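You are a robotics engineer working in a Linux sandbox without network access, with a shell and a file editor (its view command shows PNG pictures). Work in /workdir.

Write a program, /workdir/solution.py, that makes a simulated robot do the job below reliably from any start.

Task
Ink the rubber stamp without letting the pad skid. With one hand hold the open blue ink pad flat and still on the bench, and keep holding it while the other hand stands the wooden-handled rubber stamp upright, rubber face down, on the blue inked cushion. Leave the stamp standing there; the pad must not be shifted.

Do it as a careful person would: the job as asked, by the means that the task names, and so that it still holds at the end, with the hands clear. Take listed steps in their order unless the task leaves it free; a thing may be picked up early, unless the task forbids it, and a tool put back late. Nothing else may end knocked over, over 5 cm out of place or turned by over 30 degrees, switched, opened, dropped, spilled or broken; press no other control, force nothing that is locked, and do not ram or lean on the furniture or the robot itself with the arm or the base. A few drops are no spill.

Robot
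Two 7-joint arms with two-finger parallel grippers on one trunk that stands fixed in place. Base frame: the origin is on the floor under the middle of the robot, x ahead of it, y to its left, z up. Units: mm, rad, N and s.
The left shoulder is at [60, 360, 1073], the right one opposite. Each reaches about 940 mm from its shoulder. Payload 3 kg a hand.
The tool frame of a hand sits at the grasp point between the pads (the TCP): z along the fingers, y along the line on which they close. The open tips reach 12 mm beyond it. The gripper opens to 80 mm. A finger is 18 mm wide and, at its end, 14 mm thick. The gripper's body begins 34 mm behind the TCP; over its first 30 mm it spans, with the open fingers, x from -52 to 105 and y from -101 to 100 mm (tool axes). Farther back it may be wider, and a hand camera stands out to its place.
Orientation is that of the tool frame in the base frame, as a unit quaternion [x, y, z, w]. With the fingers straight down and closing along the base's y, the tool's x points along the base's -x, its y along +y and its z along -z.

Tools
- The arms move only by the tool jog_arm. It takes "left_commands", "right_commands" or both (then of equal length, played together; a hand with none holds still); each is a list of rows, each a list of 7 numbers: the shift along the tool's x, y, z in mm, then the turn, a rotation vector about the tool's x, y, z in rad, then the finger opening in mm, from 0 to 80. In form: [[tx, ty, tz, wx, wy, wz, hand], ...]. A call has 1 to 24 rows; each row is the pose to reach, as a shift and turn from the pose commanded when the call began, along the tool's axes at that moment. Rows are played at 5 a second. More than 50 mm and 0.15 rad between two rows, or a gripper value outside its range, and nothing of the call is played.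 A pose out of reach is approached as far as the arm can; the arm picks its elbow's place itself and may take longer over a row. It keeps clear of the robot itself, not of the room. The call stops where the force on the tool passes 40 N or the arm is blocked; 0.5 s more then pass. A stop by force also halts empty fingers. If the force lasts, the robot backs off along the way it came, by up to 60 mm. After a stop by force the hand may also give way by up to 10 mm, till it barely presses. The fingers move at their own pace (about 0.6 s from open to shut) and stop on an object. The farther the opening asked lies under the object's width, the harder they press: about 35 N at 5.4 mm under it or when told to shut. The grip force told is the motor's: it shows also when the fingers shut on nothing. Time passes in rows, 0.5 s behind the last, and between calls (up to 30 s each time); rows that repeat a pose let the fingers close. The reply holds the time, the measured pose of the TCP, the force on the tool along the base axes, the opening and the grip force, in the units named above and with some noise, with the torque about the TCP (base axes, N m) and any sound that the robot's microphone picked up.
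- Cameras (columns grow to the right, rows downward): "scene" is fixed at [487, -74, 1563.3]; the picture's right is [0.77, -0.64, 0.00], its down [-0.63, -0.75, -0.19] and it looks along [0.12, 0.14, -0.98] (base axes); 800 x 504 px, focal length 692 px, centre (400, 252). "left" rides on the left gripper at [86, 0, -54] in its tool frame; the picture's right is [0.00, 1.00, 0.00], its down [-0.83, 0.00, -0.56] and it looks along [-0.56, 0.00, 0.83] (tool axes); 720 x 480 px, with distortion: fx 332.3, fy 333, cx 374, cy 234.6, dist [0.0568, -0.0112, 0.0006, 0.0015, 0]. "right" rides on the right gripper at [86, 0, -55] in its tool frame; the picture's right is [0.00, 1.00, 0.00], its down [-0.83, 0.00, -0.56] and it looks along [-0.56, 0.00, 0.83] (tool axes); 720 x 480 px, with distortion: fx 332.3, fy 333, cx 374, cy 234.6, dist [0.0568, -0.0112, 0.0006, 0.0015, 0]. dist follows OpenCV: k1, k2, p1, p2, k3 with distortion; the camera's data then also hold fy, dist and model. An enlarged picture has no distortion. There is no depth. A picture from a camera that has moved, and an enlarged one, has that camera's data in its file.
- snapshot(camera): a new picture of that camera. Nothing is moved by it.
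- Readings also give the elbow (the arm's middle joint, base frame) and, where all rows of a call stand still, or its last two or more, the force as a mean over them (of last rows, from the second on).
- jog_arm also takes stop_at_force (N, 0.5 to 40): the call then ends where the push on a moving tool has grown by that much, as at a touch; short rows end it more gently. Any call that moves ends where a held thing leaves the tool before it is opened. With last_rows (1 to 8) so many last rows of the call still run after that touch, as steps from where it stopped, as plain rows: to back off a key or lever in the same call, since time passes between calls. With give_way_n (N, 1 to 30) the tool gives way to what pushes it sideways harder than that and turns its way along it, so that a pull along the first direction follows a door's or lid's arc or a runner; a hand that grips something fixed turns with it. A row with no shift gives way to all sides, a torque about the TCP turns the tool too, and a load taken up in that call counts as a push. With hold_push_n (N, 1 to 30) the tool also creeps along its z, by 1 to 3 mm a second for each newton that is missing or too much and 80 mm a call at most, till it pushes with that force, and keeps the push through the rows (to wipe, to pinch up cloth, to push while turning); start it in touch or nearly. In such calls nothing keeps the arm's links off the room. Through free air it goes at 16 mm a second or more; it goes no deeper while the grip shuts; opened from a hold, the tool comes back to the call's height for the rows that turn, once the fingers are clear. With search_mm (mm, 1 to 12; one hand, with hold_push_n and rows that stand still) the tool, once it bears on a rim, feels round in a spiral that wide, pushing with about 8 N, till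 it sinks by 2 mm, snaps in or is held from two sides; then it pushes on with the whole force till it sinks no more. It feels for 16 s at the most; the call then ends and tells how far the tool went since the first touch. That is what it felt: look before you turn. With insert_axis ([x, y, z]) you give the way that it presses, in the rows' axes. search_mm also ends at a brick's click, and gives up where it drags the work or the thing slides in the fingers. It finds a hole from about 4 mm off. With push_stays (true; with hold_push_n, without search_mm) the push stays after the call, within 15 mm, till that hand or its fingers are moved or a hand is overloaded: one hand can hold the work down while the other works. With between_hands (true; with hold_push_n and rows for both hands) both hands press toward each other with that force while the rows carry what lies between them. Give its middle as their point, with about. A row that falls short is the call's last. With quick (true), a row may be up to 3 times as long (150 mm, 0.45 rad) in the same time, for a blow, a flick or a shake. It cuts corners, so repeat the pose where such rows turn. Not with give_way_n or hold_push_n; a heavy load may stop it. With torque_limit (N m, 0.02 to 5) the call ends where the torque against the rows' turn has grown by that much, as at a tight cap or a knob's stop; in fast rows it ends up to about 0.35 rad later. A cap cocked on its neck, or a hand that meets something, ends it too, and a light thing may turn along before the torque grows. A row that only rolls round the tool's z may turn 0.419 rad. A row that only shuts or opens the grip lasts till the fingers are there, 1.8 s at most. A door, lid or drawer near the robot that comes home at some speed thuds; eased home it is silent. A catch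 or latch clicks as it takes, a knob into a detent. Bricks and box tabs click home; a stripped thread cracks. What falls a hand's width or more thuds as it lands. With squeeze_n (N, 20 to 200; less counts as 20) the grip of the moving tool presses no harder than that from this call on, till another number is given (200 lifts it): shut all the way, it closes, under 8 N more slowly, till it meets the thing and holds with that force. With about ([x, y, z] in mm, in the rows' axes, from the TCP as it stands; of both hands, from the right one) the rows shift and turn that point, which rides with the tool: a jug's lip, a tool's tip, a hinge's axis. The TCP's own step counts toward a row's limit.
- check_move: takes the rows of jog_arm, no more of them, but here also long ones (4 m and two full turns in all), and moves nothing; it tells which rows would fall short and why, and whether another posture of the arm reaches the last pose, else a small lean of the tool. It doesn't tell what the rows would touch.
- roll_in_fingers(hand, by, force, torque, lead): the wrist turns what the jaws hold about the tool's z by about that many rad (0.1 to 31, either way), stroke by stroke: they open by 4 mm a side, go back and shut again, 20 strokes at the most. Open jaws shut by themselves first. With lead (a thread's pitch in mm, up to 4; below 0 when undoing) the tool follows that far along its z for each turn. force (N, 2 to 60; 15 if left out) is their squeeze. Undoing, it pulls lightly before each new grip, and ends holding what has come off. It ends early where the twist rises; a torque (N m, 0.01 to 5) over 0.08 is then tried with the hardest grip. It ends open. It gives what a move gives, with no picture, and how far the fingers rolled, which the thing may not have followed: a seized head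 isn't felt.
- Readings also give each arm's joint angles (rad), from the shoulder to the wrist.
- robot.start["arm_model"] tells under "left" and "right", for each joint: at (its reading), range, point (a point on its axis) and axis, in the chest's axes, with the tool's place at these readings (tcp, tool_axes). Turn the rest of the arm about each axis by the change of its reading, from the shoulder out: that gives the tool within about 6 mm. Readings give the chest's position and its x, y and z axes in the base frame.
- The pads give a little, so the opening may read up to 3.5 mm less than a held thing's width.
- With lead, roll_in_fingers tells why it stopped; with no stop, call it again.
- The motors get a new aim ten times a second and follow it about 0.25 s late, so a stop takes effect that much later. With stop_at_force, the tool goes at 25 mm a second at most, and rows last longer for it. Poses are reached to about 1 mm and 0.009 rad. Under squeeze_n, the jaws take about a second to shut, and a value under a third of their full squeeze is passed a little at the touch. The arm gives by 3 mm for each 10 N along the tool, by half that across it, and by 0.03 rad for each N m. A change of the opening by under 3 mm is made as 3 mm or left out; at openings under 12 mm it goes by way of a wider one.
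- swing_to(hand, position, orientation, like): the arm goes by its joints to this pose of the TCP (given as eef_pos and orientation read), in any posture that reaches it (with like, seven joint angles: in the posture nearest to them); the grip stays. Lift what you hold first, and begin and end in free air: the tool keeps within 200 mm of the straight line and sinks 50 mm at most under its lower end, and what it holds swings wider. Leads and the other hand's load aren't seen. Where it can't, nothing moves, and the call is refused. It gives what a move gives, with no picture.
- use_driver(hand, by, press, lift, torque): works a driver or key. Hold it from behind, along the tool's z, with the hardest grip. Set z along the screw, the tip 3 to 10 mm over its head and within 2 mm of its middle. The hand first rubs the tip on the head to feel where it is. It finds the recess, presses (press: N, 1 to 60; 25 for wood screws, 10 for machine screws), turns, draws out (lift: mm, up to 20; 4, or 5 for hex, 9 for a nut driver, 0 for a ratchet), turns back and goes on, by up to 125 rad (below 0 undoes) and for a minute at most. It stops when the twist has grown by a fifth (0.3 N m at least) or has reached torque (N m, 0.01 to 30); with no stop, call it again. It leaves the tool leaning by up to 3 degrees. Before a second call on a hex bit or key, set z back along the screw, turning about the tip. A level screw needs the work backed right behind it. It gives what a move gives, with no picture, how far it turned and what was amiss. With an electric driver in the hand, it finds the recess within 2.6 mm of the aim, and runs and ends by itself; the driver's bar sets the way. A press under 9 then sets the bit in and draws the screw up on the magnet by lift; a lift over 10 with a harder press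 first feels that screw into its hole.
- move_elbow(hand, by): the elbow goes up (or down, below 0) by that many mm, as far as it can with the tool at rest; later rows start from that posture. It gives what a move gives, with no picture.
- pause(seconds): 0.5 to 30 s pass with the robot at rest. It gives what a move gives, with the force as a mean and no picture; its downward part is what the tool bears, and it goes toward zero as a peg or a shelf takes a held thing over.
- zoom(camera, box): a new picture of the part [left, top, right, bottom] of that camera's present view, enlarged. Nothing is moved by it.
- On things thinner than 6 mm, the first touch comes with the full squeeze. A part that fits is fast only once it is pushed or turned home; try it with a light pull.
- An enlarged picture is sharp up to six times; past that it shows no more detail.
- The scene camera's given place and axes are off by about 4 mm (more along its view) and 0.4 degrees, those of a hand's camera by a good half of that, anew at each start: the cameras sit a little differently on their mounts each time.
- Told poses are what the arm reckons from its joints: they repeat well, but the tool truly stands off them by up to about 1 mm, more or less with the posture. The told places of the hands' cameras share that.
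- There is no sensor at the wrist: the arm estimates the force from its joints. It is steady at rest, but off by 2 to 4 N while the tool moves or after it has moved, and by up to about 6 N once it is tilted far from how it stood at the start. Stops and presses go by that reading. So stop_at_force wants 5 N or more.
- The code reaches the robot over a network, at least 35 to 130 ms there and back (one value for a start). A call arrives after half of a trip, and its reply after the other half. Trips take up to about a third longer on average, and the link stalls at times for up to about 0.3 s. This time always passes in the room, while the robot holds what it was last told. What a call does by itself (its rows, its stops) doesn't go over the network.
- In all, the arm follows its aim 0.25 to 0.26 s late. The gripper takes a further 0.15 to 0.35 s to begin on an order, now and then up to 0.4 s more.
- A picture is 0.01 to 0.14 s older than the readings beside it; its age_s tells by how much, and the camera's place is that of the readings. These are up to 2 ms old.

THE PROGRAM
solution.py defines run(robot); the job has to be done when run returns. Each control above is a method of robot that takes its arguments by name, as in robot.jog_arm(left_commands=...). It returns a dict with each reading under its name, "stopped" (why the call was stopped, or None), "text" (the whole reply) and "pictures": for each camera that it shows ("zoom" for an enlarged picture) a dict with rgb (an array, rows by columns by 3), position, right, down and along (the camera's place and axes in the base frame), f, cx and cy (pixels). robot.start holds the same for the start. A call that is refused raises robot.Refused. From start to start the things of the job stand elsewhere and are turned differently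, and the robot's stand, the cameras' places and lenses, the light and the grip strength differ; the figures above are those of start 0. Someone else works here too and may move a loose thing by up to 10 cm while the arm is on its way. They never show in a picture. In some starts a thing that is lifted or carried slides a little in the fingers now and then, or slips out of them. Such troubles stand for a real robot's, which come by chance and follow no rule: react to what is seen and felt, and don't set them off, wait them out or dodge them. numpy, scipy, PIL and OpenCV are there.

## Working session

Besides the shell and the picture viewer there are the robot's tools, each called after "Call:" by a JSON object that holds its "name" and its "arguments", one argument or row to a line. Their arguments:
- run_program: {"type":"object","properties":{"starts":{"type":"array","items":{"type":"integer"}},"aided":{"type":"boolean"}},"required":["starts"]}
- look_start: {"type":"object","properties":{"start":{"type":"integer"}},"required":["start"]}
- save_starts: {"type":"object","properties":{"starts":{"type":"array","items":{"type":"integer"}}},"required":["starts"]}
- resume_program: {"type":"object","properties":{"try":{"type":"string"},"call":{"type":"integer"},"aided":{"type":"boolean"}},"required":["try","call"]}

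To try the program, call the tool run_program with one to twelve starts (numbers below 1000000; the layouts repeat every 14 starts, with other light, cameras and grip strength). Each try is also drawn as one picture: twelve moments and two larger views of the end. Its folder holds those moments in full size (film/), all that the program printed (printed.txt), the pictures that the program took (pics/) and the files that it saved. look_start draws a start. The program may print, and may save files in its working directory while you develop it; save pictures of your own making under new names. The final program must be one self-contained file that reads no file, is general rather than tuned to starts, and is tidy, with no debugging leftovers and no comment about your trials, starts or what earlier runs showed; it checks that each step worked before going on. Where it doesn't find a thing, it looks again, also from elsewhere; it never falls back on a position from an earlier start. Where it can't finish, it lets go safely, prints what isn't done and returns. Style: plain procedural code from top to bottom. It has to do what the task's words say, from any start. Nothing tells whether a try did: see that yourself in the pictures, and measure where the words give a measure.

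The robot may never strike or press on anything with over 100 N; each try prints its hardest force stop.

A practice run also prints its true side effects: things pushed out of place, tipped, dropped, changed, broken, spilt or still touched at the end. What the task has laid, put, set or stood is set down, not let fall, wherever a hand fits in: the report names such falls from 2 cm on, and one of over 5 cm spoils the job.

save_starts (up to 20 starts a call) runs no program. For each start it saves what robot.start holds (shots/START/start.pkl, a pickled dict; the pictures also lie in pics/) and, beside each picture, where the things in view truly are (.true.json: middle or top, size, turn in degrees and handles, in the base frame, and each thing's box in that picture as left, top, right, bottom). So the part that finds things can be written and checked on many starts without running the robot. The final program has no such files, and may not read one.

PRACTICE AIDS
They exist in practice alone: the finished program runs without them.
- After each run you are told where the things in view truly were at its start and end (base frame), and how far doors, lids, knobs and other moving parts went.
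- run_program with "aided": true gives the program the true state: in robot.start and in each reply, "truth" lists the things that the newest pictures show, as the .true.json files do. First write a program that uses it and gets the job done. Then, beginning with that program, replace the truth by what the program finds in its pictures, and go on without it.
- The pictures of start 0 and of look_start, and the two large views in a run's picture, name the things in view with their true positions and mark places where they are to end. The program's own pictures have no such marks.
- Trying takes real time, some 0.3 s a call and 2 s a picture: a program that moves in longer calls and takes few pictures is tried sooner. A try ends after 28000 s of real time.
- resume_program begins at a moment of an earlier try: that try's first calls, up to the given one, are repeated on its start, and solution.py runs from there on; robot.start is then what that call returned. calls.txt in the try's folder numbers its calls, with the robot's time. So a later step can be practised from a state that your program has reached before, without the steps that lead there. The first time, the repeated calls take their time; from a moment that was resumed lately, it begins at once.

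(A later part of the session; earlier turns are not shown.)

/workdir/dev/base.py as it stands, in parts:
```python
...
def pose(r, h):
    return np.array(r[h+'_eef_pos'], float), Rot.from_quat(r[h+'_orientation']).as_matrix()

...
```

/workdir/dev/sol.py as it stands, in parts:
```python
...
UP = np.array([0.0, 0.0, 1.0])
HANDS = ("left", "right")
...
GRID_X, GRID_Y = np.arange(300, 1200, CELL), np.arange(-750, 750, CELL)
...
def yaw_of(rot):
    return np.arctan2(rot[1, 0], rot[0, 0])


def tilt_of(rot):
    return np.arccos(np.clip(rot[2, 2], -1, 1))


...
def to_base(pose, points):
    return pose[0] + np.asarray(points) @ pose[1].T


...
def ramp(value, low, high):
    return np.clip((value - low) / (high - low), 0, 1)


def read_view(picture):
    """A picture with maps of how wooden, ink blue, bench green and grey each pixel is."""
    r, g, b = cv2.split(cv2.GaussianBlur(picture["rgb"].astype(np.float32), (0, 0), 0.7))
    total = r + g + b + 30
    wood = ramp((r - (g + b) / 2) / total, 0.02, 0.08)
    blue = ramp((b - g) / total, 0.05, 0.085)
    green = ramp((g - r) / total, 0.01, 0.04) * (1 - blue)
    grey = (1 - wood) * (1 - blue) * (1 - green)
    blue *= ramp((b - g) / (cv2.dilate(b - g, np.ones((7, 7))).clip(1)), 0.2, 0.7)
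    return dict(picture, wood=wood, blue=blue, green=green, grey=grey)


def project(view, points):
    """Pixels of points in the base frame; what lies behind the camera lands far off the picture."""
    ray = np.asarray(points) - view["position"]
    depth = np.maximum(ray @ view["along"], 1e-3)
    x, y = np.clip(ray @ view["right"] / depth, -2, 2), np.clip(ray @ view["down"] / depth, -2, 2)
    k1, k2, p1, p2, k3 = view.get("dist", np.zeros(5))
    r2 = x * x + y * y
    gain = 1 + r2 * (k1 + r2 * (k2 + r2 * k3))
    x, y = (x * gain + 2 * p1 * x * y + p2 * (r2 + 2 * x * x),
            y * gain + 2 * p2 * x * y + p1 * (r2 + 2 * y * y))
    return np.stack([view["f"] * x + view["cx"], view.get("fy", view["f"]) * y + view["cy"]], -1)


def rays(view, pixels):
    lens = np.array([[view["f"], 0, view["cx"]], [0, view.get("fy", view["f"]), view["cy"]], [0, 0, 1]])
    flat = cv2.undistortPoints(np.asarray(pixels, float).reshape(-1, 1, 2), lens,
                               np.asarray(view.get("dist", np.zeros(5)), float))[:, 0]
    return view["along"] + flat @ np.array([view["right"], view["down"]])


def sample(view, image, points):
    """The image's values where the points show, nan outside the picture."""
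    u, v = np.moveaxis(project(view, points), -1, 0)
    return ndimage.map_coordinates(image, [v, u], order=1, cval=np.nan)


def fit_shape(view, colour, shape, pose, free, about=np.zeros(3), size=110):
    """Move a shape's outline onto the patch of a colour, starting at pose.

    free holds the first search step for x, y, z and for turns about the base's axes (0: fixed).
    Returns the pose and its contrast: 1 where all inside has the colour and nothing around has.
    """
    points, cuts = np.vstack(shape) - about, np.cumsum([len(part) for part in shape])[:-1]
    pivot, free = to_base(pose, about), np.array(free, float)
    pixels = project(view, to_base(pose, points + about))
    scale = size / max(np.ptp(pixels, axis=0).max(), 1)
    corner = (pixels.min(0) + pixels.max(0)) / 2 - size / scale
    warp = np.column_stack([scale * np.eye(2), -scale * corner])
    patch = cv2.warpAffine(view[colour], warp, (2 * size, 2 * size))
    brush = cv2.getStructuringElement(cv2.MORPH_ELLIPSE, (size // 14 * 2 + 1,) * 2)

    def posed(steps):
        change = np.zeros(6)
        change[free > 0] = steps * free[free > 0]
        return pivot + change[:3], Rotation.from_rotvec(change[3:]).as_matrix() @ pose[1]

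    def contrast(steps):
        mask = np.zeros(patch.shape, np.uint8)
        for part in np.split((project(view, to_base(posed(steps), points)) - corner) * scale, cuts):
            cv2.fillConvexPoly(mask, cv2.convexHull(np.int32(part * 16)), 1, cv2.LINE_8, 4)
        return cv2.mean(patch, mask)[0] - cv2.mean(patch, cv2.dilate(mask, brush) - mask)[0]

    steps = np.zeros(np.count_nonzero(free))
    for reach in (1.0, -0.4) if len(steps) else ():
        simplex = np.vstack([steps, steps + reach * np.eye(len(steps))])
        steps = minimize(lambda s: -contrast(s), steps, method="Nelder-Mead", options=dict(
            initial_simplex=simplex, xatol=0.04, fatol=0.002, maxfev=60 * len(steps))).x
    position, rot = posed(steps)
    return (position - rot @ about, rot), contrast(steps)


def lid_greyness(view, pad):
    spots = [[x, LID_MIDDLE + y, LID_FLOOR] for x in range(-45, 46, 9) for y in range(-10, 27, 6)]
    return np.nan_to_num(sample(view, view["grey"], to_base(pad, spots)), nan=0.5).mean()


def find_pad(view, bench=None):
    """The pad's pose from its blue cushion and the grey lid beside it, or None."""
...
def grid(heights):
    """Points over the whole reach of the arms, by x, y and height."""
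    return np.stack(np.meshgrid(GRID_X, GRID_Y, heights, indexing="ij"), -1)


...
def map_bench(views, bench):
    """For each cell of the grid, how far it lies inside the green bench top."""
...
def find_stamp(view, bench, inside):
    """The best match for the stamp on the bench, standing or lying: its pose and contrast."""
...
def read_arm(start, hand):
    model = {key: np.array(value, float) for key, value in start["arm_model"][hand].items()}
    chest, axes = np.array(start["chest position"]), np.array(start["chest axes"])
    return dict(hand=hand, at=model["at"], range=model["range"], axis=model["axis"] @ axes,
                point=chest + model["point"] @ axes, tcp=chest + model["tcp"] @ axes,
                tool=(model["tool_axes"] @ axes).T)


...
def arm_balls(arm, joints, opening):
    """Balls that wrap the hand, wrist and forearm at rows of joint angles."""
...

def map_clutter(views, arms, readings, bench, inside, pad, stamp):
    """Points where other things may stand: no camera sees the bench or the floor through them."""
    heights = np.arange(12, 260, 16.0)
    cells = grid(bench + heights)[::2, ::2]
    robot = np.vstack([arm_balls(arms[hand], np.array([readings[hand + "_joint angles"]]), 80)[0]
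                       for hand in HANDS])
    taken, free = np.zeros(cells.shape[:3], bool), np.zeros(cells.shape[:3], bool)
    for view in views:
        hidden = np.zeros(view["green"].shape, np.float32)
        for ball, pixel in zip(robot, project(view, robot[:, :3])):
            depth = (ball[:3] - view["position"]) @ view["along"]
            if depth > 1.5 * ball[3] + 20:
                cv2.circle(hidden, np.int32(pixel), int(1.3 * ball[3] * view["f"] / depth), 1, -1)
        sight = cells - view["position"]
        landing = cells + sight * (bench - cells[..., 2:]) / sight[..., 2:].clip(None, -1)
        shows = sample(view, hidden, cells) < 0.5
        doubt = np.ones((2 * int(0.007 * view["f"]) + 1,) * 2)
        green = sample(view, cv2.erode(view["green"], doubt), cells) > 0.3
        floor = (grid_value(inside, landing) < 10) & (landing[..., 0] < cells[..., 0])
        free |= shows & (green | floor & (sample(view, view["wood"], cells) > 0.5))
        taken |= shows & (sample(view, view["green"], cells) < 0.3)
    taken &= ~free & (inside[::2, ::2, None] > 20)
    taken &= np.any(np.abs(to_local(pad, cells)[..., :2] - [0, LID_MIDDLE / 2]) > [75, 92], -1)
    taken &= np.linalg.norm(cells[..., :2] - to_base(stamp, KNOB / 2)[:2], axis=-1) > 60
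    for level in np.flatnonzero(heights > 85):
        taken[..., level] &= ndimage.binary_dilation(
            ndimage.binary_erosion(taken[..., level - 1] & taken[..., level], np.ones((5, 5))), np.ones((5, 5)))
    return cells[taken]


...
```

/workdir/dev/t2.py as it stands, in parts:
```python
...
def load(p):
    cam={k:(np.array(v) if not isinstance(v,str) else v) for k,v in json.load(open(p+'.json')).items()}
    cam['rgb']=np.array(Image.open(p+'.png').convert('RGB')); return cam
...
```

```bash
cd /workdir && cat dev/p4_run.py dev/dbg.py dev/build.sh dev/mk.sh; cat dev/t4.py; cat dev/t2.py | head -40; ls runs
```

```text
# ---------------------------------------------------------------- moving and looking

class Setback(Exception):
    """A step didn't work as it should; the job is begun anew."""


def tool_pose(job, hand):
    return np.array(job["now"][hand + "_eef_pos"]), Rotation.from_quat(job["now"][hand + "_orientation"]).as_matrix()


def as_rows(origin, poses, opening):
    return [[*to_local(origin, position).tolist(), *Rotation.from_matrix(origin[1].T @ rot).as_rotvec().tolist(),
             float(opening)] for position, rot in poses]


def jog(job, hand, poses, opening, **options):
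    rows = as_rows(tool_pose(job, hand), poses, opening)
    job["now"] = job["robot"].jog_arm(**{hand + "_commands": rows}, **options)
    return job["now"]["stopped"]


def move(job, hand, poses, opening, step=36.0, **options):
    """Go through the poses on straight legs of step mm a row, and check that the hand has arrived."""
    way = []
    for start, end in zip([tool_pose(job, hand), *poses], poses):
        swing = np.abs(tool_angles(hand, end[1]) - tool_angles(hand, start[1])).sum()
        count = int(max(np.linalg.norm(end[0] - start[0]) / step, swing / min(0.12, step / 200))) + 1
        way += zip(*between(hand, start, end, np.arange(1, count + 1) / count))
    for first in range(0, len(way), 24):
        part = way[first:first + 24]
        stopped = jog(job, hand, part, opening, **options)
        position, rot = tool_pose(job, hand)
        if stopped or np.linalg.norm(position - part[-1][0]) > 9 or angle_between(rot, part[-1][1]) > 0.06:
            raise Setback(f"the {hand} hand didn't get where it should ({stopped or 'it fell short'})")


def set_fingers(job, hand, opening):
    jog(job, hand, [tool_pose(job, hand)] * 3, opening)


def lower_to_touch(job, hand, pose, opening):
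    """Lower the hand slowly till it meets something near pose; a stop much higher up is tried once more."""
    for _ in range(3):
        depth = tool_pose(job, hand)[0][2] - pose[0][2]
        stopped = jog(job, hand, [shifted(pose, height * UP) for height in np.linspace(depth, -11, 15)[1:]],
                      opening, stop_at_force=5)
        if not stopped or tool_pose(job, hand)[0][2] < pose[0][2] + 6:
            return bool(stopped)
    return False


def look(job, camera):
    return read_view(job["robot"].snapshot(camera=camera)["pictures"][camera])


def refind_pad(job, cameras):
    """Measure the pad again where it was last seen, with the first of the cameras that shows it well."""
    for camera in cameras:
        view = look(job, camera)
        pad, contrast = fit_shape(view, "blue", CUSHION_SHAPE, job["pad"], [4, 4, 4, 0, 0, 0.05], size=200)
        if contrast > 0.7:
            return pad
    raise Setback("the pad isn't where it was")


def refind_stamp(job, camera, stamp, free):
    return fit_shape(look(job, camera), "wood", STAMP_SHAPE, stamp, free, KNOB, size=150)


def survey(job, pictures):
    """Find the pad, the stamp, the bench and what else stands on it; False if pad or stamp doesn't show."""
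    views = [read_view(picture) for picture in pictures]
    pads = [pad for pad in map(find_pad, views) if pad is not None]
    if not pads:
        return False
    job["pad"] = pads[0]
    job["bench"] = job["pad"][0][2] = np.median([pad[0][2] for pad in pads])
    job["inside"] = map_bench(views, job["bench"])
    job["stamp"], contrast = max((find_stamp(view, job["bench"], job["inside"]) for view in views),
                                 key=lambda match: match[1])
    if contrast < 0.74:
        return False
    job["clutter"] = cKDTree(map_clutter(views, job["arms"], job["now"], job["bench"], job["inside"],
                                         job["pad"], job["stamp"]))
    return True


def choose_plan(job):
    """The cheapest plan that the robot itself also finds within reach and clear of its own arms."""
    for plan in list_plans(job)[:8]:
        stamper, holder = plan["stamper"], plan["holder"]
        pick, hold = compose(job["stamp"], plan["grasp"]), compose(job["pad"], plan["hold"])
        down = compose(compose(job["pad"], plan["goal"]), plan["grasp"])
        wait = shifted(down, plan["aside"] + CARRY_HEIGHT * UP)
        keys = {stamper: [tool_pose(job, stamper), shifted(pick, TRAVEL_HEIGHT * UP), pick, wait, wait, wait, down],
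                holder: [PARK[holder]] * 4 + [shifted(hold, TRAVEL_HEIGHT * UP), hold, hold]}
        commands = {}
        for hand, poses in keys.items():
            origin = tool_pose(job, hand)
            way = [pose for a, b in zip([origin, *poses], poses) for pose in zip(*between(hand, a, b, [1 / 3, 2 / 3, 1]))]
            commands[hand + "_commands"] = as_rows(origin, way, KNOB_WIDTH if hand == stamper else 0)
        if "fall short" not in job["robot"].check_move(**commands)["text"]:
            return plan
    raise Setback("there is no way to fit both hands at the pad")


# ---------------------------------------------------------------- the steps of the job

def pick_up_stamp(job, plan):
    hand = plan["stamper"]
    move(job, plan["holder"], [PARK[plan["holder"]]], 80)
    pick = compose(job["stamp"], plan["grasp"])
    move(job, hand, [shifted(pick, TRAVEL_HEIGHT * UP), before_grasp(pick)], 80)
    for _ in range(2):
        stamp, contrast = refind_stamp(job, hand, job["stamp"], [5, 5, 5, 0, 0, 0.12])
        if contrast < 0.5 or np.linalg.norm(stamp[0] - job["stamp"][0]) > 25:
            raise Setback("the stamp isn't where it was")
        job["stamp"] = stamp
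        move(job, hand, [compose(stamp, plan["grasp"])], 80, step=10)
    job["bench"] = job["pad"][0][2] = stamp[0][2]
    set_fingers(job, hand, 0)
    check_grip(job, hand)
    move(job, hand, [shifted(tool_pose(job, hand), CARRY_HEIGHT * UP)], 0, step=10)
    check_grip(job, hand)


def check_grip(job, hand):
    if abs(job["now"][hand + "_gripper_width"] - KNOB_WIDTH) > 8:
        raise Setback("the stamp's knob isn't between the fingers")


def measure_grasp(job, plan):
    hand = plan["stamper"]
    check_grip(job, hand)
    tool = tool_pose(job, hand)
    stamp, contrast = refind_stamp(job, hand, compose(tool, inverse(plan["grasp"])), [3, 3, 3, 0.08, 0.08, 0.08])
    return stamp


def hold_pad(job, plan):
    hand = plan["holder"]
    for height in (TRAVEL_HEIGHT, 45):
        move(job, hand, [shifted(compose(job["pad"], plan["hold"]), height * UP)], 80)
        pad = refind_pad(job, [hand, plan["stamper"], "scene"])
        if np.linalg.norm(pad[0] - job["pad"][0]) > 25:
            raise Setback("the pad has been moved")
        job["pad"] = pad
    hold = compose(job["pad"], plan["hold"])
    set_fingers(job, hand, 0)
    move(job, hand, [shifted(hold, 14 * UP)], 0, step=12)
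    if not lower_to_touch(job, hand, hold, 0):
        raise Setback("the fingers didn't meet the pad's lid")
    tool = tool_pose(job, hand)
    jog(job, hand, [tool] * 8, 0, hold_push_n=8, push_stays=True, insert_axis=(-UP @ tool[1]).tolist())


def stand_stamp(job, plan):
    hand = plan["stamper"]
    measure_grasp(job, plan)
    goal = compose(job["pad"], plan["goal"])
    down = compose(goal, plan["grasp"])
    move(job, hand, [shifted(down, (CARRY_HEIGHT - CUSHION_TOP) * UP)], 0, step=20)
    measure_grasp(job, plan)
    if not lower_to_touch(job, hand, down, 0):
        raise Setback("the stamp didn't meet the cushion")
    set_fingers(job, hand, RELEASE_OPENING)
    move(job, hand, leaving(tool_pose(job, hand), plan["aside"])[1:], RELEASE_OPENING, step=15)
    job["stamp"] = goal


def ink_stamp(job):
    plan = choose_plan(job)
    pick_up_stamp(job, plan)
    goal = compose(job["pad"], plan["goal"])
    wait = shifted(compose(goal, plan["grasp"]), plan["aside"] + (CARRY_HEIGHT - CUSHION_TOP) * UP)
    move(job, plan["stamper"], [wait], 0, step=24)
    hold_pad(job, plan)
    stand_stamp(job, plan)
    hand = plan["holder"]
    move(job, hand, [shifted(tool_pose(job, hand), 12 * UP), shifted(tool_pose(job, hand), TRAVEL_HEIGHT * UP)], 0)
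    move(job, plan["stamper"], [PARK[plan["stamper"]]], 80)
    move(job, hand, [PARK[hand]], 80)


def run(robot):
    job = dict(robot=robot, now=robot.start, arms={hand: read_arm(robot.start, hand) for hand in HANDS})
    survey(job, [robot.start["pictures"][camera] for camera in ("scene", *HANDS)])
    try:
        ink_stamp(job)
    except Setback as setback:
        print("Setback:", setback)

# ---- development wrappers
import time as _time
_T={}
def _truth():
    t=_T.get('truth') or []
    st=[a for a in t if a['name']=='rubber stamp']; top=[a for a in t if a['name']=='ink pad' and 'top' in a]
    return (st[0] if st else None),(top[0] if top else None)
class _Proxy:
    def __init__(s,r): s.r=r; s.start=r.start; s.Refused=r.Refused; s.n=0; _T['truth']=r.start.get('truth')
    def __getattr__(s,name):
        f=getattr(s.r,name)
        def g(**kw):
            r=f(**kw); s.n+=1
            if r.get('truth') and r.get('pictures'): _T['truth']=r['truth']
            if name=='check_move': print(f'[{s.n}] check:',r['text'][:300])
            elif name in('jog_arm','pause'):
                hs=[h for h in HANDS if h+'_commands' in kw] or HANDS
                o={k:v for k,v in kw.items() if 'commands' not in k and k!='insert_axis'}
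                for h in hs: print(f"[{s.n}] {r['time']:.1f} {h[0]} n{len(kw.get(h+'_commands',[]))} {r[h+'_eef_pos']} F{r[h+'_wrist_force']} w{r[h+'_gripper_width']} g{r[h+'_grip_force']}",o or '',r['stopped'] or '', ('| other F%s press %s'%(r[other(h)+'_wrist_force'],r.get(other(h)+'_still pressing with')) if r.get(other(h)+'_still pressing with') else ''))
            return r
        return g
_fit=fit_shape
def fit_shape(view,colour,shape,pose,free,*a,**k):
    p,c=_fit(view,colour,shape,pose,free,*a,**k)
    if k.get('size',0)>=150:
        st,top=_truth(); e=''
        if colour=='wood':
            if st: e='err %s yaw %.0f true tilt %s'%((to_base(p,[0,0,39])-st['centre']).round(1),(np.degrees(yaw_of(p[1]))-st['yaw']+90)%180-90,st['tilt'])
        elif top: e='err %s yaw %.1f'%((p[0]+14*UP-top['top']).round(1),(np.degrees(yaw_of(p[1]))-top['yaw']+90)%180-90)
        print('    fit',colour,p[0].round(1),'yaw %.0f tilt %.1f c %.2f'%(np.degrees(yaw_of(p[1])),np.degrees(tilt_of(p[1])),c),'moved',(p[0]-pose[0]).round(1),e)
        _T['n']=_T.get('n',0)+1
        im=view['rgb'].copy()
        for part in shape: cv2.polylines(im,[cv2.convexHull(np.int32(project(view,to_base(p,part))*16))],True,(255,0,255),1,cv2.LINE_AA,4)
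        cv2.imwrite('fit%02d.jpg'%_T['n'],im[...,::-1])
    return p,c
_choose=choose_plan
def choose_plan(job):
    P=_choose(job); A=lambda h,R:np.degrees(tool_angles(h,R)[:2]*[1,-1]).round(); S,H=P['stamper'],P['holder']
    print('PLAN',S,'cost %.0f'%P['cost'],'pick',A(S,job['stamp'][1]@P['grasp'][1]),'set',A(S,job['pad'][1]@P['goal'][1]@P['grasp'][1]),'hold',A(H,job['pad'][1]@P['hold'][1]),P['hold'][0].round(),'goal',P['goal'][0],'aside',P['aside'].round(),'bench %.1f'%job['bench'])
    return P
_run=run
def run(robot): _run(_Proxy(robot))
cd /workdir; cat dev/p1_see.py dev/p2_arm.py dev/p3_plan.py dev/p4_run.py > dev/sol.py 2>/dev/null
cd /workdir; sh dev/build.sh; cat dev/sol.py dev/dbg.py > solution.py
import sys,pickle,json,time; sys.path.insert(0,'dev')
from sol import *
def mkjob(i,pad=None,stamp=None):
    s=pickle.load(open(f'shots/{i}/start.pkl','rb'))
    arms={h:read_arm(s,h) for h in HANDS}; views=[read_view(s['pictures'][c]) for c in ('scene','left','right')]
    t=json.load(open(f'shots/{i}/pics/000_scene.true.json'))['things']
    top=[a for a in t if a['name']=='ink pad' and 'top' in a][0]; st=[a for a in t if a['name']=='rubber stamp'][0]
    p=(np.array(top['top'])-14*UP,turn('z',np.radians(top['yaw']))); q=(np.array(st['centre'])-39*UP,turn('z',np.radians(st['yaw'])))
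    inside=map_bench(views,720)
    C=map_clutter(views,arms,s,720,inside,p,q)
    return dict(arms=arms,bench=720,inside=inside,pad=pad or p,stamp=stamp or q,clutter=cKDTree(C))
def show(job,P):
    S,H=P['stamper'],P['holder']
    pick=compose(job['stamp'],P['grasp']); st=compose(compose(job['pad'],P['goal']),P['grasp']); ho=compose(job['pad'],P['hold'])
    A=lambda h,p:np.degrees(tool_angles(h,p[1])[:2]*[1,-1]).round().astype(int)
    cs,bs=judge(job,S,st[0][None],st[1][None],56); ch,bh=judge(job,H,ho[0][None],ho[1][None],0)
    q=lambda h,p:solve_arm(job['arms'][h],p[0][None],p[1][None])[0][0].round(1)
    room=lambda b:(job['clutter'].query(b[0,:,:3])[0]-b[0,:,3]).min()
    return f"{S[0]} cost {P['cost']:.0f} pick {A(S,pick)} set {A(S,st)} hold {A(H,ho)} goal {P['goal'][0][0]:.0f} {np.degrees(yaw_of(P['goal'][1])):.0f} at {P['hold'][0][:2].round()} gap {gaps(bs,bh)[0,0]:.0f} room {room(bs):.0f} {room(bh):.0f} aside {P['aside'][:2].round()} q4 {q(S,pick)[3]} {q(S,st)[3]} {q(H,ho)[3]}"
if __name__=='__main__':
  for i in range(int(sys.argv[1]),int(sys.argv[2])):
    job=mkjob(i); t0=time.time(); plans=list_plans(job)
    print(i,len(plans),show(job,plans[0]) if plans else None,'%.1fs'%(time.time()-t0),flush=True)
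import sys,pickle,json,time; sys.path.insert(0,'dev')
from p1_see import *
from PIL import Image
def load(p):
    cam={k:(np.array(v) if not isinstance(v,str) else v) for k,v in json.load(open(p+'.json')).items()}
    cam['rgb']=np.array(Image.open(p+'.png').convert('RGB')); return cam
def size(v):
    cs=cv2.findContours(np.uint8(v['blue']>.5),cv2.RETR_EXTERNAL,cv2.CHAIN_APPROX_NONE)[0]; c=max(cs,key=cv2.contourArea)
    d=rays(v,c); P=v['position']+d*((734-v['position'][2])/d[:,2:])
    px=np.linalg.norm(P.mean(0)-v['position'])/v['f']
    r=cv2.minAreaRect(np.float32(P[:,:2])); return np.round(r[0],1),np.round(sorted(r[1]),1),round(float(px),2)
if __name__=='__main__':
    for p in ['runs/003_start4/pics/028_zoom','runs/003_start4/pics/027_right','runs/002_start4/pics/008_right','runs/003_start4/pics/024_right']:
        print(p,size(read_view(load(p))))
    for i in range(6):
        s=pickle.load(open(f'shots/{i}/start.pkl','rb')); print(size(read_view(s['pictures']['scene'])))
002_start4
003_start4
006_start9
```

View /workdir/runs/006_start9/film.png

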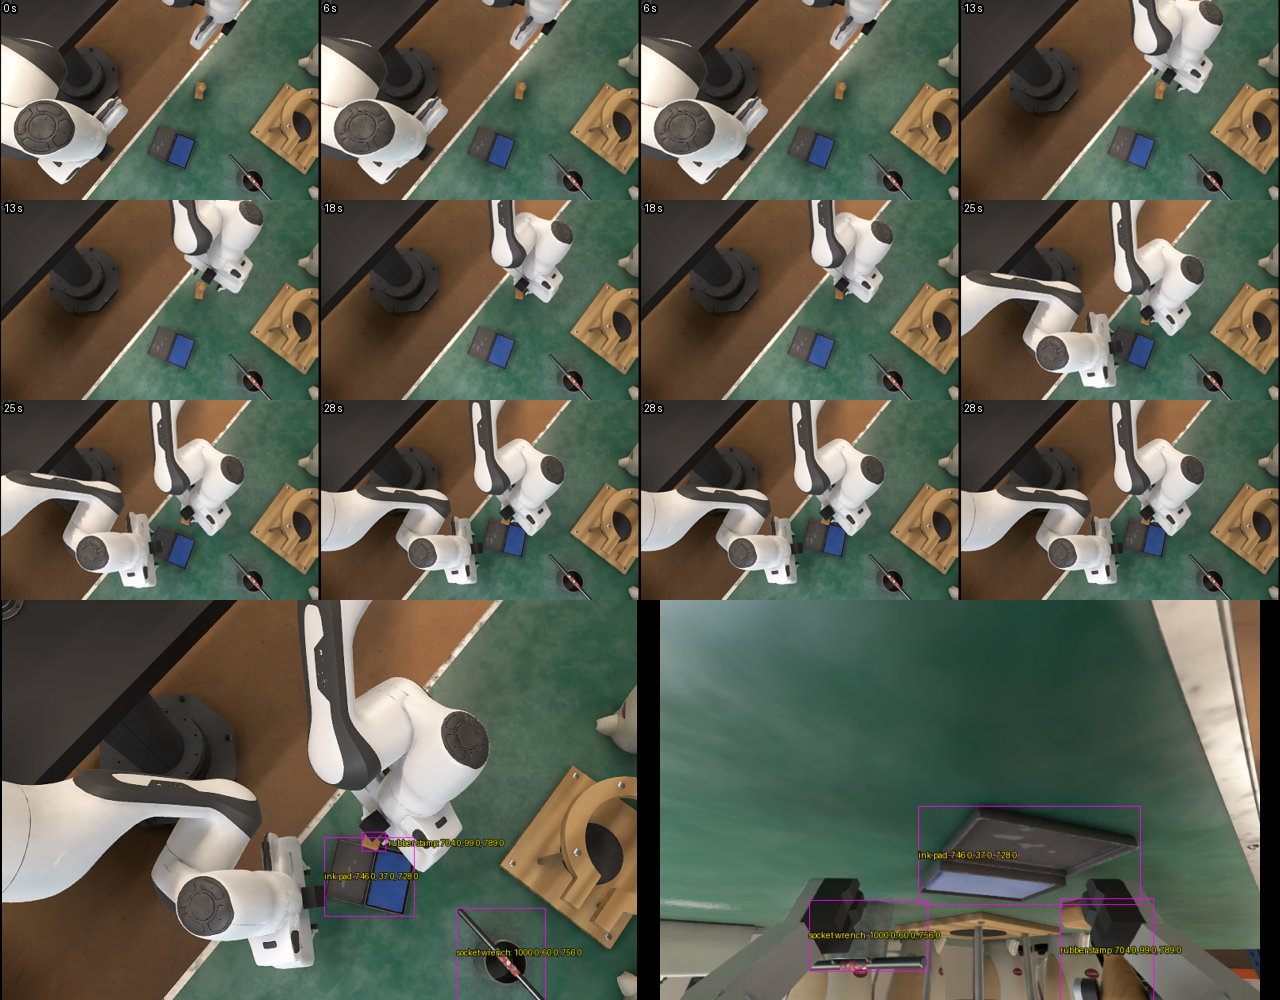

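```bash
cd /workdir && cat runs/006_start9/printed.txt | cut -c1-220; cat dev/mont.py; ls runs/006_start9 runs/006_start9/pics; cat shots/9/pics/000_scene.true.json
```

```text
    fit blue [763.3  -8.  713.8] yaw 108 tilt 0.0 c 0.94 moved [-0.1 -0.3  3.4] err [-0.7 -1.  -6.2] yaw 0.5
    fit blue [765.4 -12.9 719. ] yaw 107 tilt 0.0 c 0.91 moved [ 1.  -0.6 -1. ] err [ 1.4 -5.9 -1. ] yaw 0.2
    fit blue [764.5  -8.1 718.8] yaw 107 tilt 0.0 c 0.94 moved [-0.3 -0.   0.3] err [ 0.5 -1.1 -1.2] yaw 0.2
[1] check: every row is in reach
PLAN left cost 33 pick [-88.  20.] set [-102.   20.] hold [48. 24.] [-35.  90.  18.] goal [ 0.  0. 14.] aside [-60. 104.   0.] bench 718.8
[2] 8.9 r n10 [430.6, -449.9, 1049.8] F[-0.4, -0.6, 0.4] w79.9 g0.1   
[3] 13.2 l n18 [682.2, 218.7, 844.9] F[-0.5, 0.0, -0.4] w79.9 g0.0   
    fit wood [679.8 206.6 718.3] yaw 118 tilt 0.0 c 0.91 moved [-2.8  1.2 -0.5] err [-1.2 -2.4 -1.7] yaw -2 true tilt 0
[5] 15.5 l n7 [678.8, 207.7, 781.8] F[-1.3, -0.2, 0.5] w79.9 g0.0   
    fit wood [680.7 205.8 717.8] yaw 118 tilt 0.0 c 0.76 moved [ 0.9 -0.8 -0.5] err [-0.3 -3.2 -2.2] yaw -2 true tilt 0
[7] 16.5 l n1 [681.4, 207.1, 780.5] F[-1.8, 0.1, -0.4] w79.9 g0.0   
[8] 18.4 l n3 [681.6, 207.0, 780.6] F[-0.1, 0.7, -1.0] w30.3 g27.9   
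[9] 19.8 l n4 [681.0, 206.5, 810.3] F[0.3, 0.2, -0.6] w30.3 g27.8   
[10] 21.6 l n5 [703.9, 96.8, 811.0] F[-0.5, 0.2, -1.7] w30.3 g28.1   
[11] 25.0 r n14 [686.4, -68.4, 861.3] F[-0.5, -1.7, 0.8] w79.9 g0.1   
    fit blue [764.7  -6.7 718. ] yaw 107 tilt 0.0 c 0.96 moved [1.5 1.3 0.2] err [ 0.7  0.3 -2. ] yaw 0.0
[13] 27.3 r n3 [687.7, -67.0, 780.2] F[-0.4, -0.3, 1.2] w79.9 g0.1   
    fit blue [893.5 144.6 680.1] yaw 113 tilt 0.0 c 0.49 moved [128.7 151.3 -37.9] err [114.5  91.6 -39.9] yaw -3.1
    fit blue [779.1   7.  679.2] yaw 115 tilt 0.0 c 0.52 moved [ 14.4  13.7 -38.7] err [  0.1 -46.  -40.8] yaw -1.0
    fit blue [778.3  52.8 708.6] yaw 116 tilt 0.0 c 0.93 moved [13.5 59.5 -9.4] err [ -0.7  -0.2 -11.4] yaw -0.1
Setback: the pad has been moved
import sys,glob
from PIL import Image, ImageDraw
fs=sys.argv[2:]; n=len(fs); c=int(sys.argv[1]); w=1440//c; h=w*2//3
M=Image.new('RGB',(w*c,h*((n+c-1)//c)))
for k,f in enumerate(fs):
    im=Image.open(f).convert('RGB').resize((w,h),Image.LANCZOS); ImageDraw.Draw(im).text((3,3),f.replace('runs/',''),fill=(255,255,0),font_size=13); M.paste(im,((k%c)*w,(k//c)*h))
M.save('/workdir/pics/a.png')
runs/006_start9:
calls.txt
film
film.png
fit01.jpg
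fit02.jpg
fit03.jpg
fit04.jpg
fit05.jpg
fit06.jpg
fit07.jpg
fit08.jpg
fit09.jpg
pics
printed.txt
solution.py

runs/006_start9/pics:
000_left.json
000_left.png
000_right.json
000_right.png
000_scene.json
000_scene.png
006_left.json
006_left.png
008_left.json
008_left.png
016_right.json
016_right.png
018_right.json
018_right.png
019_left.json
019_left.png
020_scene.json
020_scene.png
{"time_s": 0.0, "things": [{"name": "ink pad", "centre": [729.0, -18.0, 728.0], "size": [110.0, 144.0, 16.0], "yaw": 107.0, "tilt": 0, "foot_top_z": [720.0, 736.0], "box": [369, 316, 492, 427]}, {"name": "rubber stamp", "centre": [681.0, 209.0, 759.0], "size": [62.0, 32.0, 78.0], "yaw": 120.0, "tilt": 0, "foot_top_z": [720.0, 798.0], "handles": [[681.0, 209.0, 781.0]], "box": [487, 207, 517, 251]}, {"name": "ink pad", "top": [764.0, -7.0, 734.0], "size": [96.0, 58.0], "yaw": 107.0}, {"name": "marker pen", "centre": [800.0, -260.0, 729.0], "size": [135.0, 20.0, 18.0], "yaw": 0.0, "tilt": 0, "foot_top_z": [720.0, 738.0]}, {"name": "based vacuum jug", "centre": [683.0, -498.0, 841.0], "size": [205.0, 155.0, 242.0], "yaw": 78.0, "tilt": 0, "foot_top_z": [720.0, 962.0], "handles": [[703.0, -406.0, 827.0]]}]}
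```

```bash
cd /workdir && cp -r dev dev_old1 && cat dev/t_see.py && cat runs/006_start9/calls.txt | cut -c1-200 && cat runs/006_start9/pics/018_right.json && python3 - <<'E'
import pickle,numpy as np
for i in range(14):
    s=pickle.load(open(f'/workdir/shots/{i}/start.pkl','rb')); print(i,s['left_eef_pos'],s['right_eef_pos'],s['left_orientation'],s['pictures']['scene']['position'])
E
```

```text
import sys,pickle,json,time; sys.path.insert(0,'dev')
from p1_see import *
for i in range(int(sys.argv[1]),int(sys.argv[2])):
    s=pickle.load(open(f'shots/{i}/start.pkl','rb'))
    t=json.load(open(f'shots/{i}/pics/000_scene.true.json'))['things']
    top=[a for a in t if a['name']=='ink pad' and 'top' in a][0]; st=[a for a in t if a['name']=='rubber stamp'][0]
    line=f'{i:2d}'
    inside=map_bench([read_view(p) for p in s['pictures'].values()],720); line+=' edge %d'%GRID_X[np.argmax(inside[:,150]>0)]
    for c in ('scene','left','right'):
        v=read_view(s['pictures'][c]); t0=time.time()
        p=find_pad(v)
        line+=f' |{c[0]} '+('pad -' if p is None else 'pad %s %.0f'%((p[0]+14*UP-top['top']).round().astype(int), (np.degrees(yaw_of(p[1]))-top['yaw']+180)%360-180))
        q,k=find_stamp(v,720,inside)
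        line+=' st -' if q is None or k<0.5 else ' st %s %.0f t%.0f c%.2f'%((q[0]+39*UP-st['centre']).round().astype(int)[:2], (np.degrees(yaw_of(q[1]))-st['yaw']+90)%180-90,np.degrees(tilt_of(q[1])),k)
    print(line,'%.1fs'%(time.time()-t0))
1 5.6 s check_move
2 8.9 s jog_arm
3 13.2 s jog_arm
4 13.3 s snapshot
5 15.5 s jog_arm
6 15.6 s snapshot
7 16.5 s jog_arm
8 18.4 s jog_arm
9 19.8 s jog_arm
10 21.6 s jog_arm
11 25.0 s jog_arm
12 25.1 s snapshot
13 27.3 s jog_arm
14 27.4 s snapshot
15 28.0 s snapshot
16 28.4 s snapshot
{"position": [618.9, -140.1, 795.4], "right": [-0.7299, 0.6835, -0.0031], "down": [0.3585, 0.3867, 0.8497], "along": [0.5819, 0.6191, -0.5273], "f": 332.3, "cx": 374.0, "cy": 234.6, "fy": 333.0, "dist": [0.0568, -0.0112, 0.0006, 0.0015, 0], "model": "radial", "age_s": 0.113}0 [634.5, 227.5, 995.3] [506.3, -189.6, 932.3] [0.0, 1.0, 0.0, 0.0] [ 487.   -74.  1563.3]
1 [588.6, 377.8, 958.2] [674.4, -177.1, 1017.0] [0.0, 1.0, 0.0, 0.0] [ 693.1  175.7 1636.3]
2 [628.4, 223.3, 958.3] [480.0, -209.1, 964.1] [0.0, 1.0, 0.0, 0.0] [ 912.9  102.7 1572.7]
3 [496.0, 157.1, 984.6] [582.9, -273.8, 1015.7] [0.0, 1.0, 0.0, 0.0] [ 753.2 -222.7 1574. ]
4 [479.4, 230.2, 947.5] [575.0, -297.1, 980.5] [0.0, 1.0, 0.0, 0.0] [ 799.3    5.6 1595.6]
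5 [494.8, 277.6, 965.4] [626.0, -299.9, 1019.4] [0.0, 1.0, 0.0, 0.0] [ 653.    97.2 1675.2]
6 [535.7, 261.4, 922.7] [626.3, -239.4, 960.0] [0.0, 1.0, 0.0, 0.0] [ 841.5 -110.  1575.6]
7 [592.7, 364.7, 990.3] [622.5, -180.4, 979.0] [0.001, 1.0, 0.0, 0.0] [ 594.1  227.3 1613.6]
8 [568.1, 238.0, 1005.6] [506.4, -197.4, 1016.8] [0.0, 1.0, 0.0, 0.0] [ 806.8   39.5 1649.5]
9 [603.6, 321.1, 936.9] [582.5, -136.6, 1027.1] [0.001, 1.0, 0.0, 0.0] [ 717.4  -70.1 1611.8]
10 [529.0, 363.4, 1020.7] [561.3, -27.8, 941.1] [0.0, 1.0, 0.0, 0.0] [ 726.8  101.9 1586.4]
11 [577.5, 305.1, 1008.7] [571.2, -206.5, 942.7] [0.001, 1.0, 0.0, 0.0] [ 646.7  117.6 1669.4]
12 [491.4, 239.8, 996.3] [550.5, -225.3, 975.5] [0.001, 1.0, 0.0, 0.0] [ 826.1 -198.1 1598. ]
13 [572.0, 250.7, 951.3] [513.7, -277.6, 927.1] [0.0, 1.0, 0.0, 0.0] [ 505.   -99.1 1609.8]
```

```bash
cd /workdir && python3 - <<'E'
import re
p=open('dev/p1_see.py').read()
old=p[p.index('def read_view(picture):'):p.index('def project(view, points):')]
new='''def read_view(picture, robot_balls):
    """A picture with maps of how wooden, ink blue, bench green and grey each pixel is, and if the robot hides it."""
    r, g, b = cv2.split(cv2.GaussianBlur(picture["rgb"].astype(np.float32), (0, 0), 0.7))
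    total = r + g + b + 30
    wood = ramp((r - (g + b) / 2) / total, 0.02, 0.08)
    blue = ramp((b - g) / total, 0.05, 0.085)
    green = ramp((g - r) / total, 0.01, 0.04) * (1 - blue)
    grey = (1 - wood) * (1 - blue) * (1 - green)
    blue *= ramp((b - g) / (cv2.dilate(b - g, np.ones((7, 7))).clip(1)), 0.2, 0.7)

    rows, columns = np.mgrid[2:r.shape[0]:4, 2:r.shape[1]:4]
    sight = rays(picture, np.dstack([columns, rows]))
    centres, radii = robot_balls[:, :3] - picture["position"], 1.1 * robot_balls[:, 3] + 1
    tangents = np.sum(centres ** 2, 1) - radii ** 2
    ahead = tangents > 45 ** 2
    hidden = sight @ centres[ahead].T > np.outer(np.linalg.norm(sight, axis=1), np.sqrt(tangents[ahead]))
    clear = cv2.resize(np.float32(~hidden.any(1)).reshape(rows.shape), r.shape[::-1])
    return dict(picture, wood=wood, blue=blue, green=green, grey=grey, clear=clear)


'''
p=p.replace(old,new)
old=p[p.index('def fit_shape('):p.index('def lid_greyness')]
new='''def fit_shape(view, colour, shape, pose, free, about=np.zeros(3), size=110):
    """Move a shape's outline onto the patch of a colour, starting at pose.

    free holds the first search step for x, y, z and for turns about the base's axes (0: fixed).
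    Returns the pose and its contrast: 1 where all inside has the colour and nothing around has.
    What the robot or the stamp hides of the shape doesn't count.
    """
    points, cuts = np.vstack(shape) - about, np.cumsum([len(part) for part in shape])[:-1]
    pivot, free = to_base(pose, about), np.array(free, float)
    pixels = project(view, to_base(pose, points + about))
    scale = size / max(np.ptp(pixels, axis=0).max(), 1)
    corner = (pixels.min(0) + pixels.max(0)) / 2 - size / scale
    warp = np.column_stack([scale * np.eye(2), -scale * corner])
    tint, clear, wood = (cv2.warpAffine(view[key], warp, (2 * size, 2 * size)) for key in (colour, "clear", "wood"))
    patch = np.dstack([tint, np.maximum(tint, clear * (1 - wood))])
    brush = cv2.getStructuringElement(cv2.MORPH_ELLIPSE, (size // 14 * 2 + 1,) * 2)

    def posed(steps):
        change = np.zeros(6)
        change[free > 0] = steps * free[free > 0]
        return pivot + change[:3], Rotation.from_rotvec(change[3:]).as_matrix() @ pose[1]

    def contrast(steps):
        mask = np.zeros(tint.shape, np.uint8)
        for part in np.split((project(view, to_base(posed(steps), points)) - corner) * scale, cuts):
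            cv2.fillConvexPoly(mask, cv2.convexHull(np.int32(part * 16)), 1, cv2.LINE_8, 4)
        within, around = cv2.mean(patch, mask), cv2.mean(patch, cv2.dilate(mask, brush) - mask)
        return within[0] / max(within[1], 0.3) - around[0] / max(around[1], 0.3)

    steps = np.zeros(np.count_nonzero(free))
    for reach in (1.0, -0.4) if len(steps) else ():
        simplex = np.vstack([steps, steps + reach * np.eye(len(steps))])
        steps = minimize(lambda s: 0.003 * s @ s - contrast(s), steps, method="Nelder-Mead", options=dict(
            initial_simplex=simplex, xatol=0.04, fatol=0.002, maxfev=60 * len(steps))).x
    position, rot = posed(steps)
    return (position - rot @ about, rot), contrast(steps)


'''
p=p.replace(old,new)
open('dev/p1_see.py','w').write(p)

p=open('dev/p2_arm.py').read()
old=p[p.index('def map_clutter('):p.index("        sight = cells - view[\"position\"]")]
new='''def map_clutter(views, bench, inside, pad, stamp):
    """Points where other things may stand: no camera sees the bench or the floor through them."""
    heights = np.arange(12, 260, 16.0)
    cells = grid(bench + heights)[::2, ::2]
    taken, free = np.zeros(cells.shape[:3], bool), np.zeros(cells.shape[:3], bool)
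    for view in views:
'''
p=p.replace(old,new).replace('shows = sample(view, hidden, cells) < 0.5','shows = sample(view, view["clear"], cells) > 0.99')
open('dev/p2_arm.py','w').write(p)
E
cat > dev/common.py <<'E'
import sys,pickle,json,time; sys.path.insert(0,'/workdir/dev')
from sol import *
from PIL import Image
def load(p):
    cam={k:(np.array(v) if not isinstance(v,str) else v) for k,v in json.load(open(p+'.json')).items()}
    cam['rgb']=np.array(Image.open(p+'.png').convert('RGB')); return cam
def shot(i):
    s=pickle.load(open(f'/workdir/shots/{i}/start.pkl','rb'))
    arms={h:read_arm(s,h) for h in HANDS}
    balls=np.vstack([arm_balls(arms[h],np.array([s[h+'_joint angles']]),80)[0] for h in HANDS])
    views=[read_view(s['pictures'][c],balls) for c in ('scene','left','right')]
    t=json.load(open(f'/workdir/shots/{i}/pics/000_scene.true.json'))['things']
    top=[a for a in t if a['name']=='ink pad' and 'top' in a][0]; st=[a for a in t if a['name']=='rubber stamp'][0]
    return s,arms,views,top,st
E
cat > dev/t_see.py <<'E'
from common import *
for i in range(int(sys.argv[1]),int(sys.argv[2])):
    s,arms,views,top,st=shot(i)
    line=f'{i:2d}'
    inside=map_bench(views,720); line+=' edge %d'%GRID_X[np.argmax(inside[:,150]>0)]
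    for c,v in zip('slr',views):
        t0=time.time()
        p=find_pad(v)
        line+=f' |{c[0]} '+('pad -' if p is None else 'pad %s %.0f'%((p[0]+14*UP-top['top']).round().astype(int), (np.degrees(yaw_of(p[1]))-top['yaw']+180)%360-180))
        q,k=find_stamp(v,720,inside)
        line+=' st -' if q is None or k<0.5 else ' st %s %.0f t%.0f c%.2f'%((q[0]+39*UP-st['centre']).round().astype(int)[:2], (np.degrees(yaw_of(q[1]))-st['yaw']+90)%180-90,np.degrees(tilt_of(q[1])),k)
    print(line,'%.1fs'%(time.time()-t0))
E
sh dev/build.sh; export OMP_NUM_THREADS=1 OPENBLAS_NUM_THREADS=1; python3 dev/t_see.py 0 14 > /tmp/a.txt & python3 dev/t_see.py 14 28 > /tmp/b.txt; wait; cat /tmp/a.txt /tmp/b.txt
cat > /tmp/m.py <<'E'
import sys; sys.path.insert(0,'/workdir/dev')
from common import *
k=0
for i in (0,9):
    s,arms,views,top,st=shot(i)
    for v in views:
        im=v['rgb'].copy(); im[...,0]=np.where(v['clear']<.5,255,im[...,0]); Image.fromarray(im).save(f'/tmp/m{k}.png'); k+=1
E
python3 /tmp/m.py; python3 dev/mont.py 3 /tmp/m[0-5].png
```

```text
 0 edge 565 |s pad [1 4 3] 1 st [2 3] -1 t0 c0.94 |l pad [ 2 -2 -5] 0 st [-1  1] -2 t0 c0.86 |r pad [ 4  2 -3] 0 st [294  90] 70 t90 c0.61 0.5s
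 1 edge 665 |s pad [  0   4 -10] -0 st [-1  6] 0 t0 c0.94 |l pad [ 1  0 -2] 1 st [-1  2] 0 t0 c0.89 |r pad [ 5  2 -5] -0 st [2 2] 2 t0 c0.95 0.8s
 2 edge 610 |s pad [-4 10 -1] -1 st [-4  9] 0 t0 c0.93 |l pad [-1 -1 -1] -0 st [-4  1] 31 t105 c0.63 |r pad - st [329  66] 75 t105 c1.00 0.8s
 3 edge 605 |s pad [-9 -1  2] 0 st [-10   2] 1 t0 c0.95 |l pad [-1 -9 -5] -0 st [-4 -5] 4 t0 c0.82 |r pad [ 1 -3 -8] 0 st [-2 -7] 3 t0 c0.91 0.9s
 4 edge 565 |s pad [2 1 5] -0 st [0 1] -1 t0 c0.94 |l pad [-3  1 -2] -0 st [-6  0] -4 t0 c0.85 |r pad [-4 -1  3] -0 st - 0.3s
 5 edge 615 |s pad [ 0 -4 -6] -1 st [ 0 -3] -1 t0 c0.94 |l pad - st [-1 -1] 3 t0 c0.92 |r pad [ 0  3 -4] -1 st [ 212 -250] -13 t90 c0.67 0.7s
 6 edge 615 |s pad [  1   5 -13] 0 st [4 3] -1 t0 c0.95 |l pad - st [ 2 -3] -9 t0 c0.88 |r pad [ 0 -1  2] 0 st - 0.5s
 7 edge 610 |s pad [-5 -3 -4] 0 st [-5 -2] 0 t0 c0.95 |l pad [  5 -10 -14] -0 st [-2 -2] -1 t0 c0.90 |r pad [-1  5  0] 0 st [ 172 -893] 90 t0 c0.72 0.8s
 8 edge 665 |s pad [ 3 -2  0] 0 st [ 2 -1] 0 t0 c0.96 |l pad [ 2 -4 -5] -0 st [0 0] 3 t0 c0.92 |r pad [ 2 -1 -3] 0 st [-1 -6] -1 t0 c0.88 0.7s
 9 edge 615 |s pad [-1 -1 -8] 1 st [-1 -3] -1 t0 c0.95 |l pad [ 0 -5  0] 0 st [ 1 -3] 1 t0 c0.94 |r pad [ 1 -1 -1] 0 st [2 1] -1 t0 c0.94 0.7s
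10 edge 555 |s pad [ -2   2 -10] 0 st [-2  1] 1 t0 c0.95 |l pad [-2 -1  4] 1 st [ 0 -3] 2 t0 c0.94 |r pad [ 2  2 -2] 0 st [485  34] 7 t90 c1.00 0.7s
11 edge 565 |s pad [-1  2 13] -0 st [-1  3] 0 t0 c0.95 |l pad - st [-3 -1] -1 t0 c0.93 |r pad [ 2  0 -1] -0 st [  80 -349] 57 t90 c0.67 0.7s
12 edge 565 |s pad [-1  0  3] 1 st [-4  3] -2 t0 c0.90 |l pad [ 22 -17 -17] 2 st [3 1] -3 t0 c0.95 |r pad [ 2  1 -4] 1 st [ 243 -178] -49 t90 c0.76 0.7s
13 edge 660 |s pad [ 6  4 -5] 1 st [4 6] 3 t0 c0.93 |l pad [ 0 -4 -9] 1 st [-6  2] -4 t0 c0.85 |r pad [ 1  2 -6] 0 st [  41 -173] -62 t90 c0.84 0.4s
14 edge 560 |s pad [ -3  11 -13] 0 st [-5  7] -1 t0 c0.94 |l pad - st [-2  1] -4 t0 c0.88 |r pad [  83  135 -136] 1 st [ 0 -3] 1 t0 c0.89 0.6s
15 edge 665 |s pad [-3 -7 -8] 0 st [-3 -6] -1 t0 c0.90 |l pad - st [-6  3] -37 t0 c0.85 |r pad [1 0 0] -0 st [ 245 -110] 73 t90 c0.69 0.7s
16 edge 610 |s pad [ 0  8 -4] 0 st [-1  7] -1 t0 c0.93 |l pad [ 2 -6 -6] -0 st [-3 -1] 3 t0 c0.89 |r pad [ 0  2 -1] -0 st [ 169 -177] -33 t105 c0.66 0.8s
17 edge 615 |s pad [3 0 2] 0 st [2 1] 1 t0 c0.95 |l pad [ 1 -4 -5] -0 st [-1 -1] 1 t0 c0.85 |r pad [1 0 0] 0 st [401   1] 48 t90 c0.95 0.8s
18 edge 565 |s pad [ 1  1 -6] 0 st [0 1] 1 t0 c0.94 |l pad - st [ 0 -2] -4 t0 c0.90 |r pad [-1  0  0] -0 st [415 -43] -53 t90 c0.95 0.7s
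19 edge 610 |s pad [-8  4  7] 1 st [-9  5] -2 t0 c0.94 |l pad [-2  4  3] 0 st [3 0] 4 t0 c0.91 |r pad [-1  0  3] 0 st - 0.5s
20 edge 615 |s pad [ 0 -2  6] 1 st [-4 -2] 1 t0 c0.95 |l pad [-2 -3 -1] 0 st [ 0 -2] 5 t0 c0.93 |r pad [-1 -1  1] 0 st [324   7] 9 t90 c0.95 0.7s
21 edge 615 |s pad [-3 -7  1] 0 st [-4 -7] 0 t0 c0.93 |l pad [-2 -2 -2] -0 st [-3 -1] -2 t0 c0.91 |r pad - st - 0.5s
22 edge 665 |s pad [-2 -1 -7] -0 st [-1  0] 1 t0 c0.94 |l pad [ 3 -3 -3] 0 st [ 0 -1] 3 t0 c0.91 |r pad [-1  0 -3] 0 st [364  16] 88 t105 c0.99 0.7s
23 edge 615 |s pad [ 5 -4  2] 0 st [6 0] -1 t0 c0.96 |l pad [-1 -5  2] 1 st [ 0 -3] 1 t0 c0.95 |r pad [ 0 -2 -5] 0 st [413 117] 36 t90 c0.53 0.7s
24 edge 560 |s pad [-4 -6  8] 0 st [-7 -7] 1 t0 c0.93 |l pad [3 1 1] -0 st [4 1] 4 t0 c0.87 |r pad [-3 -1  2] 0 st [0 4] -4 t0 c0.85 0.7s
25 edge 565 |s pad [ 2 -5  6] -1 st [ 3 -5] 4 t0 c0.93 |l pad [-7  5  5] -0 st [-1 -1] -6 t0 c0.77 |r pad [-3 -2  3] -0 st [421  46] 46 t105 c0.57 0.6s
26 edge 565 |s pad [  2 -12   1] 0 st [ 3 -8] -0 t0 c0.87 |l pad [ 5 -2 -6] 1 st [ 3 -1] -3 t0 c0.91 |r pad [-1 -3  1] 0 st [ 368 -120] -4 t105 c0.87 0.7s
27 edge 660 |s pad [-8  0 -5] -0 st [-7  1] -1 t0 c0.95 |l pad [-1 -7 -1] 0 st [-1 -4] -2 t0 c0.93 |r pad [ 2 -1 -1] 0 st [-1  0] 0 t0 c0.77 0.9s
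```

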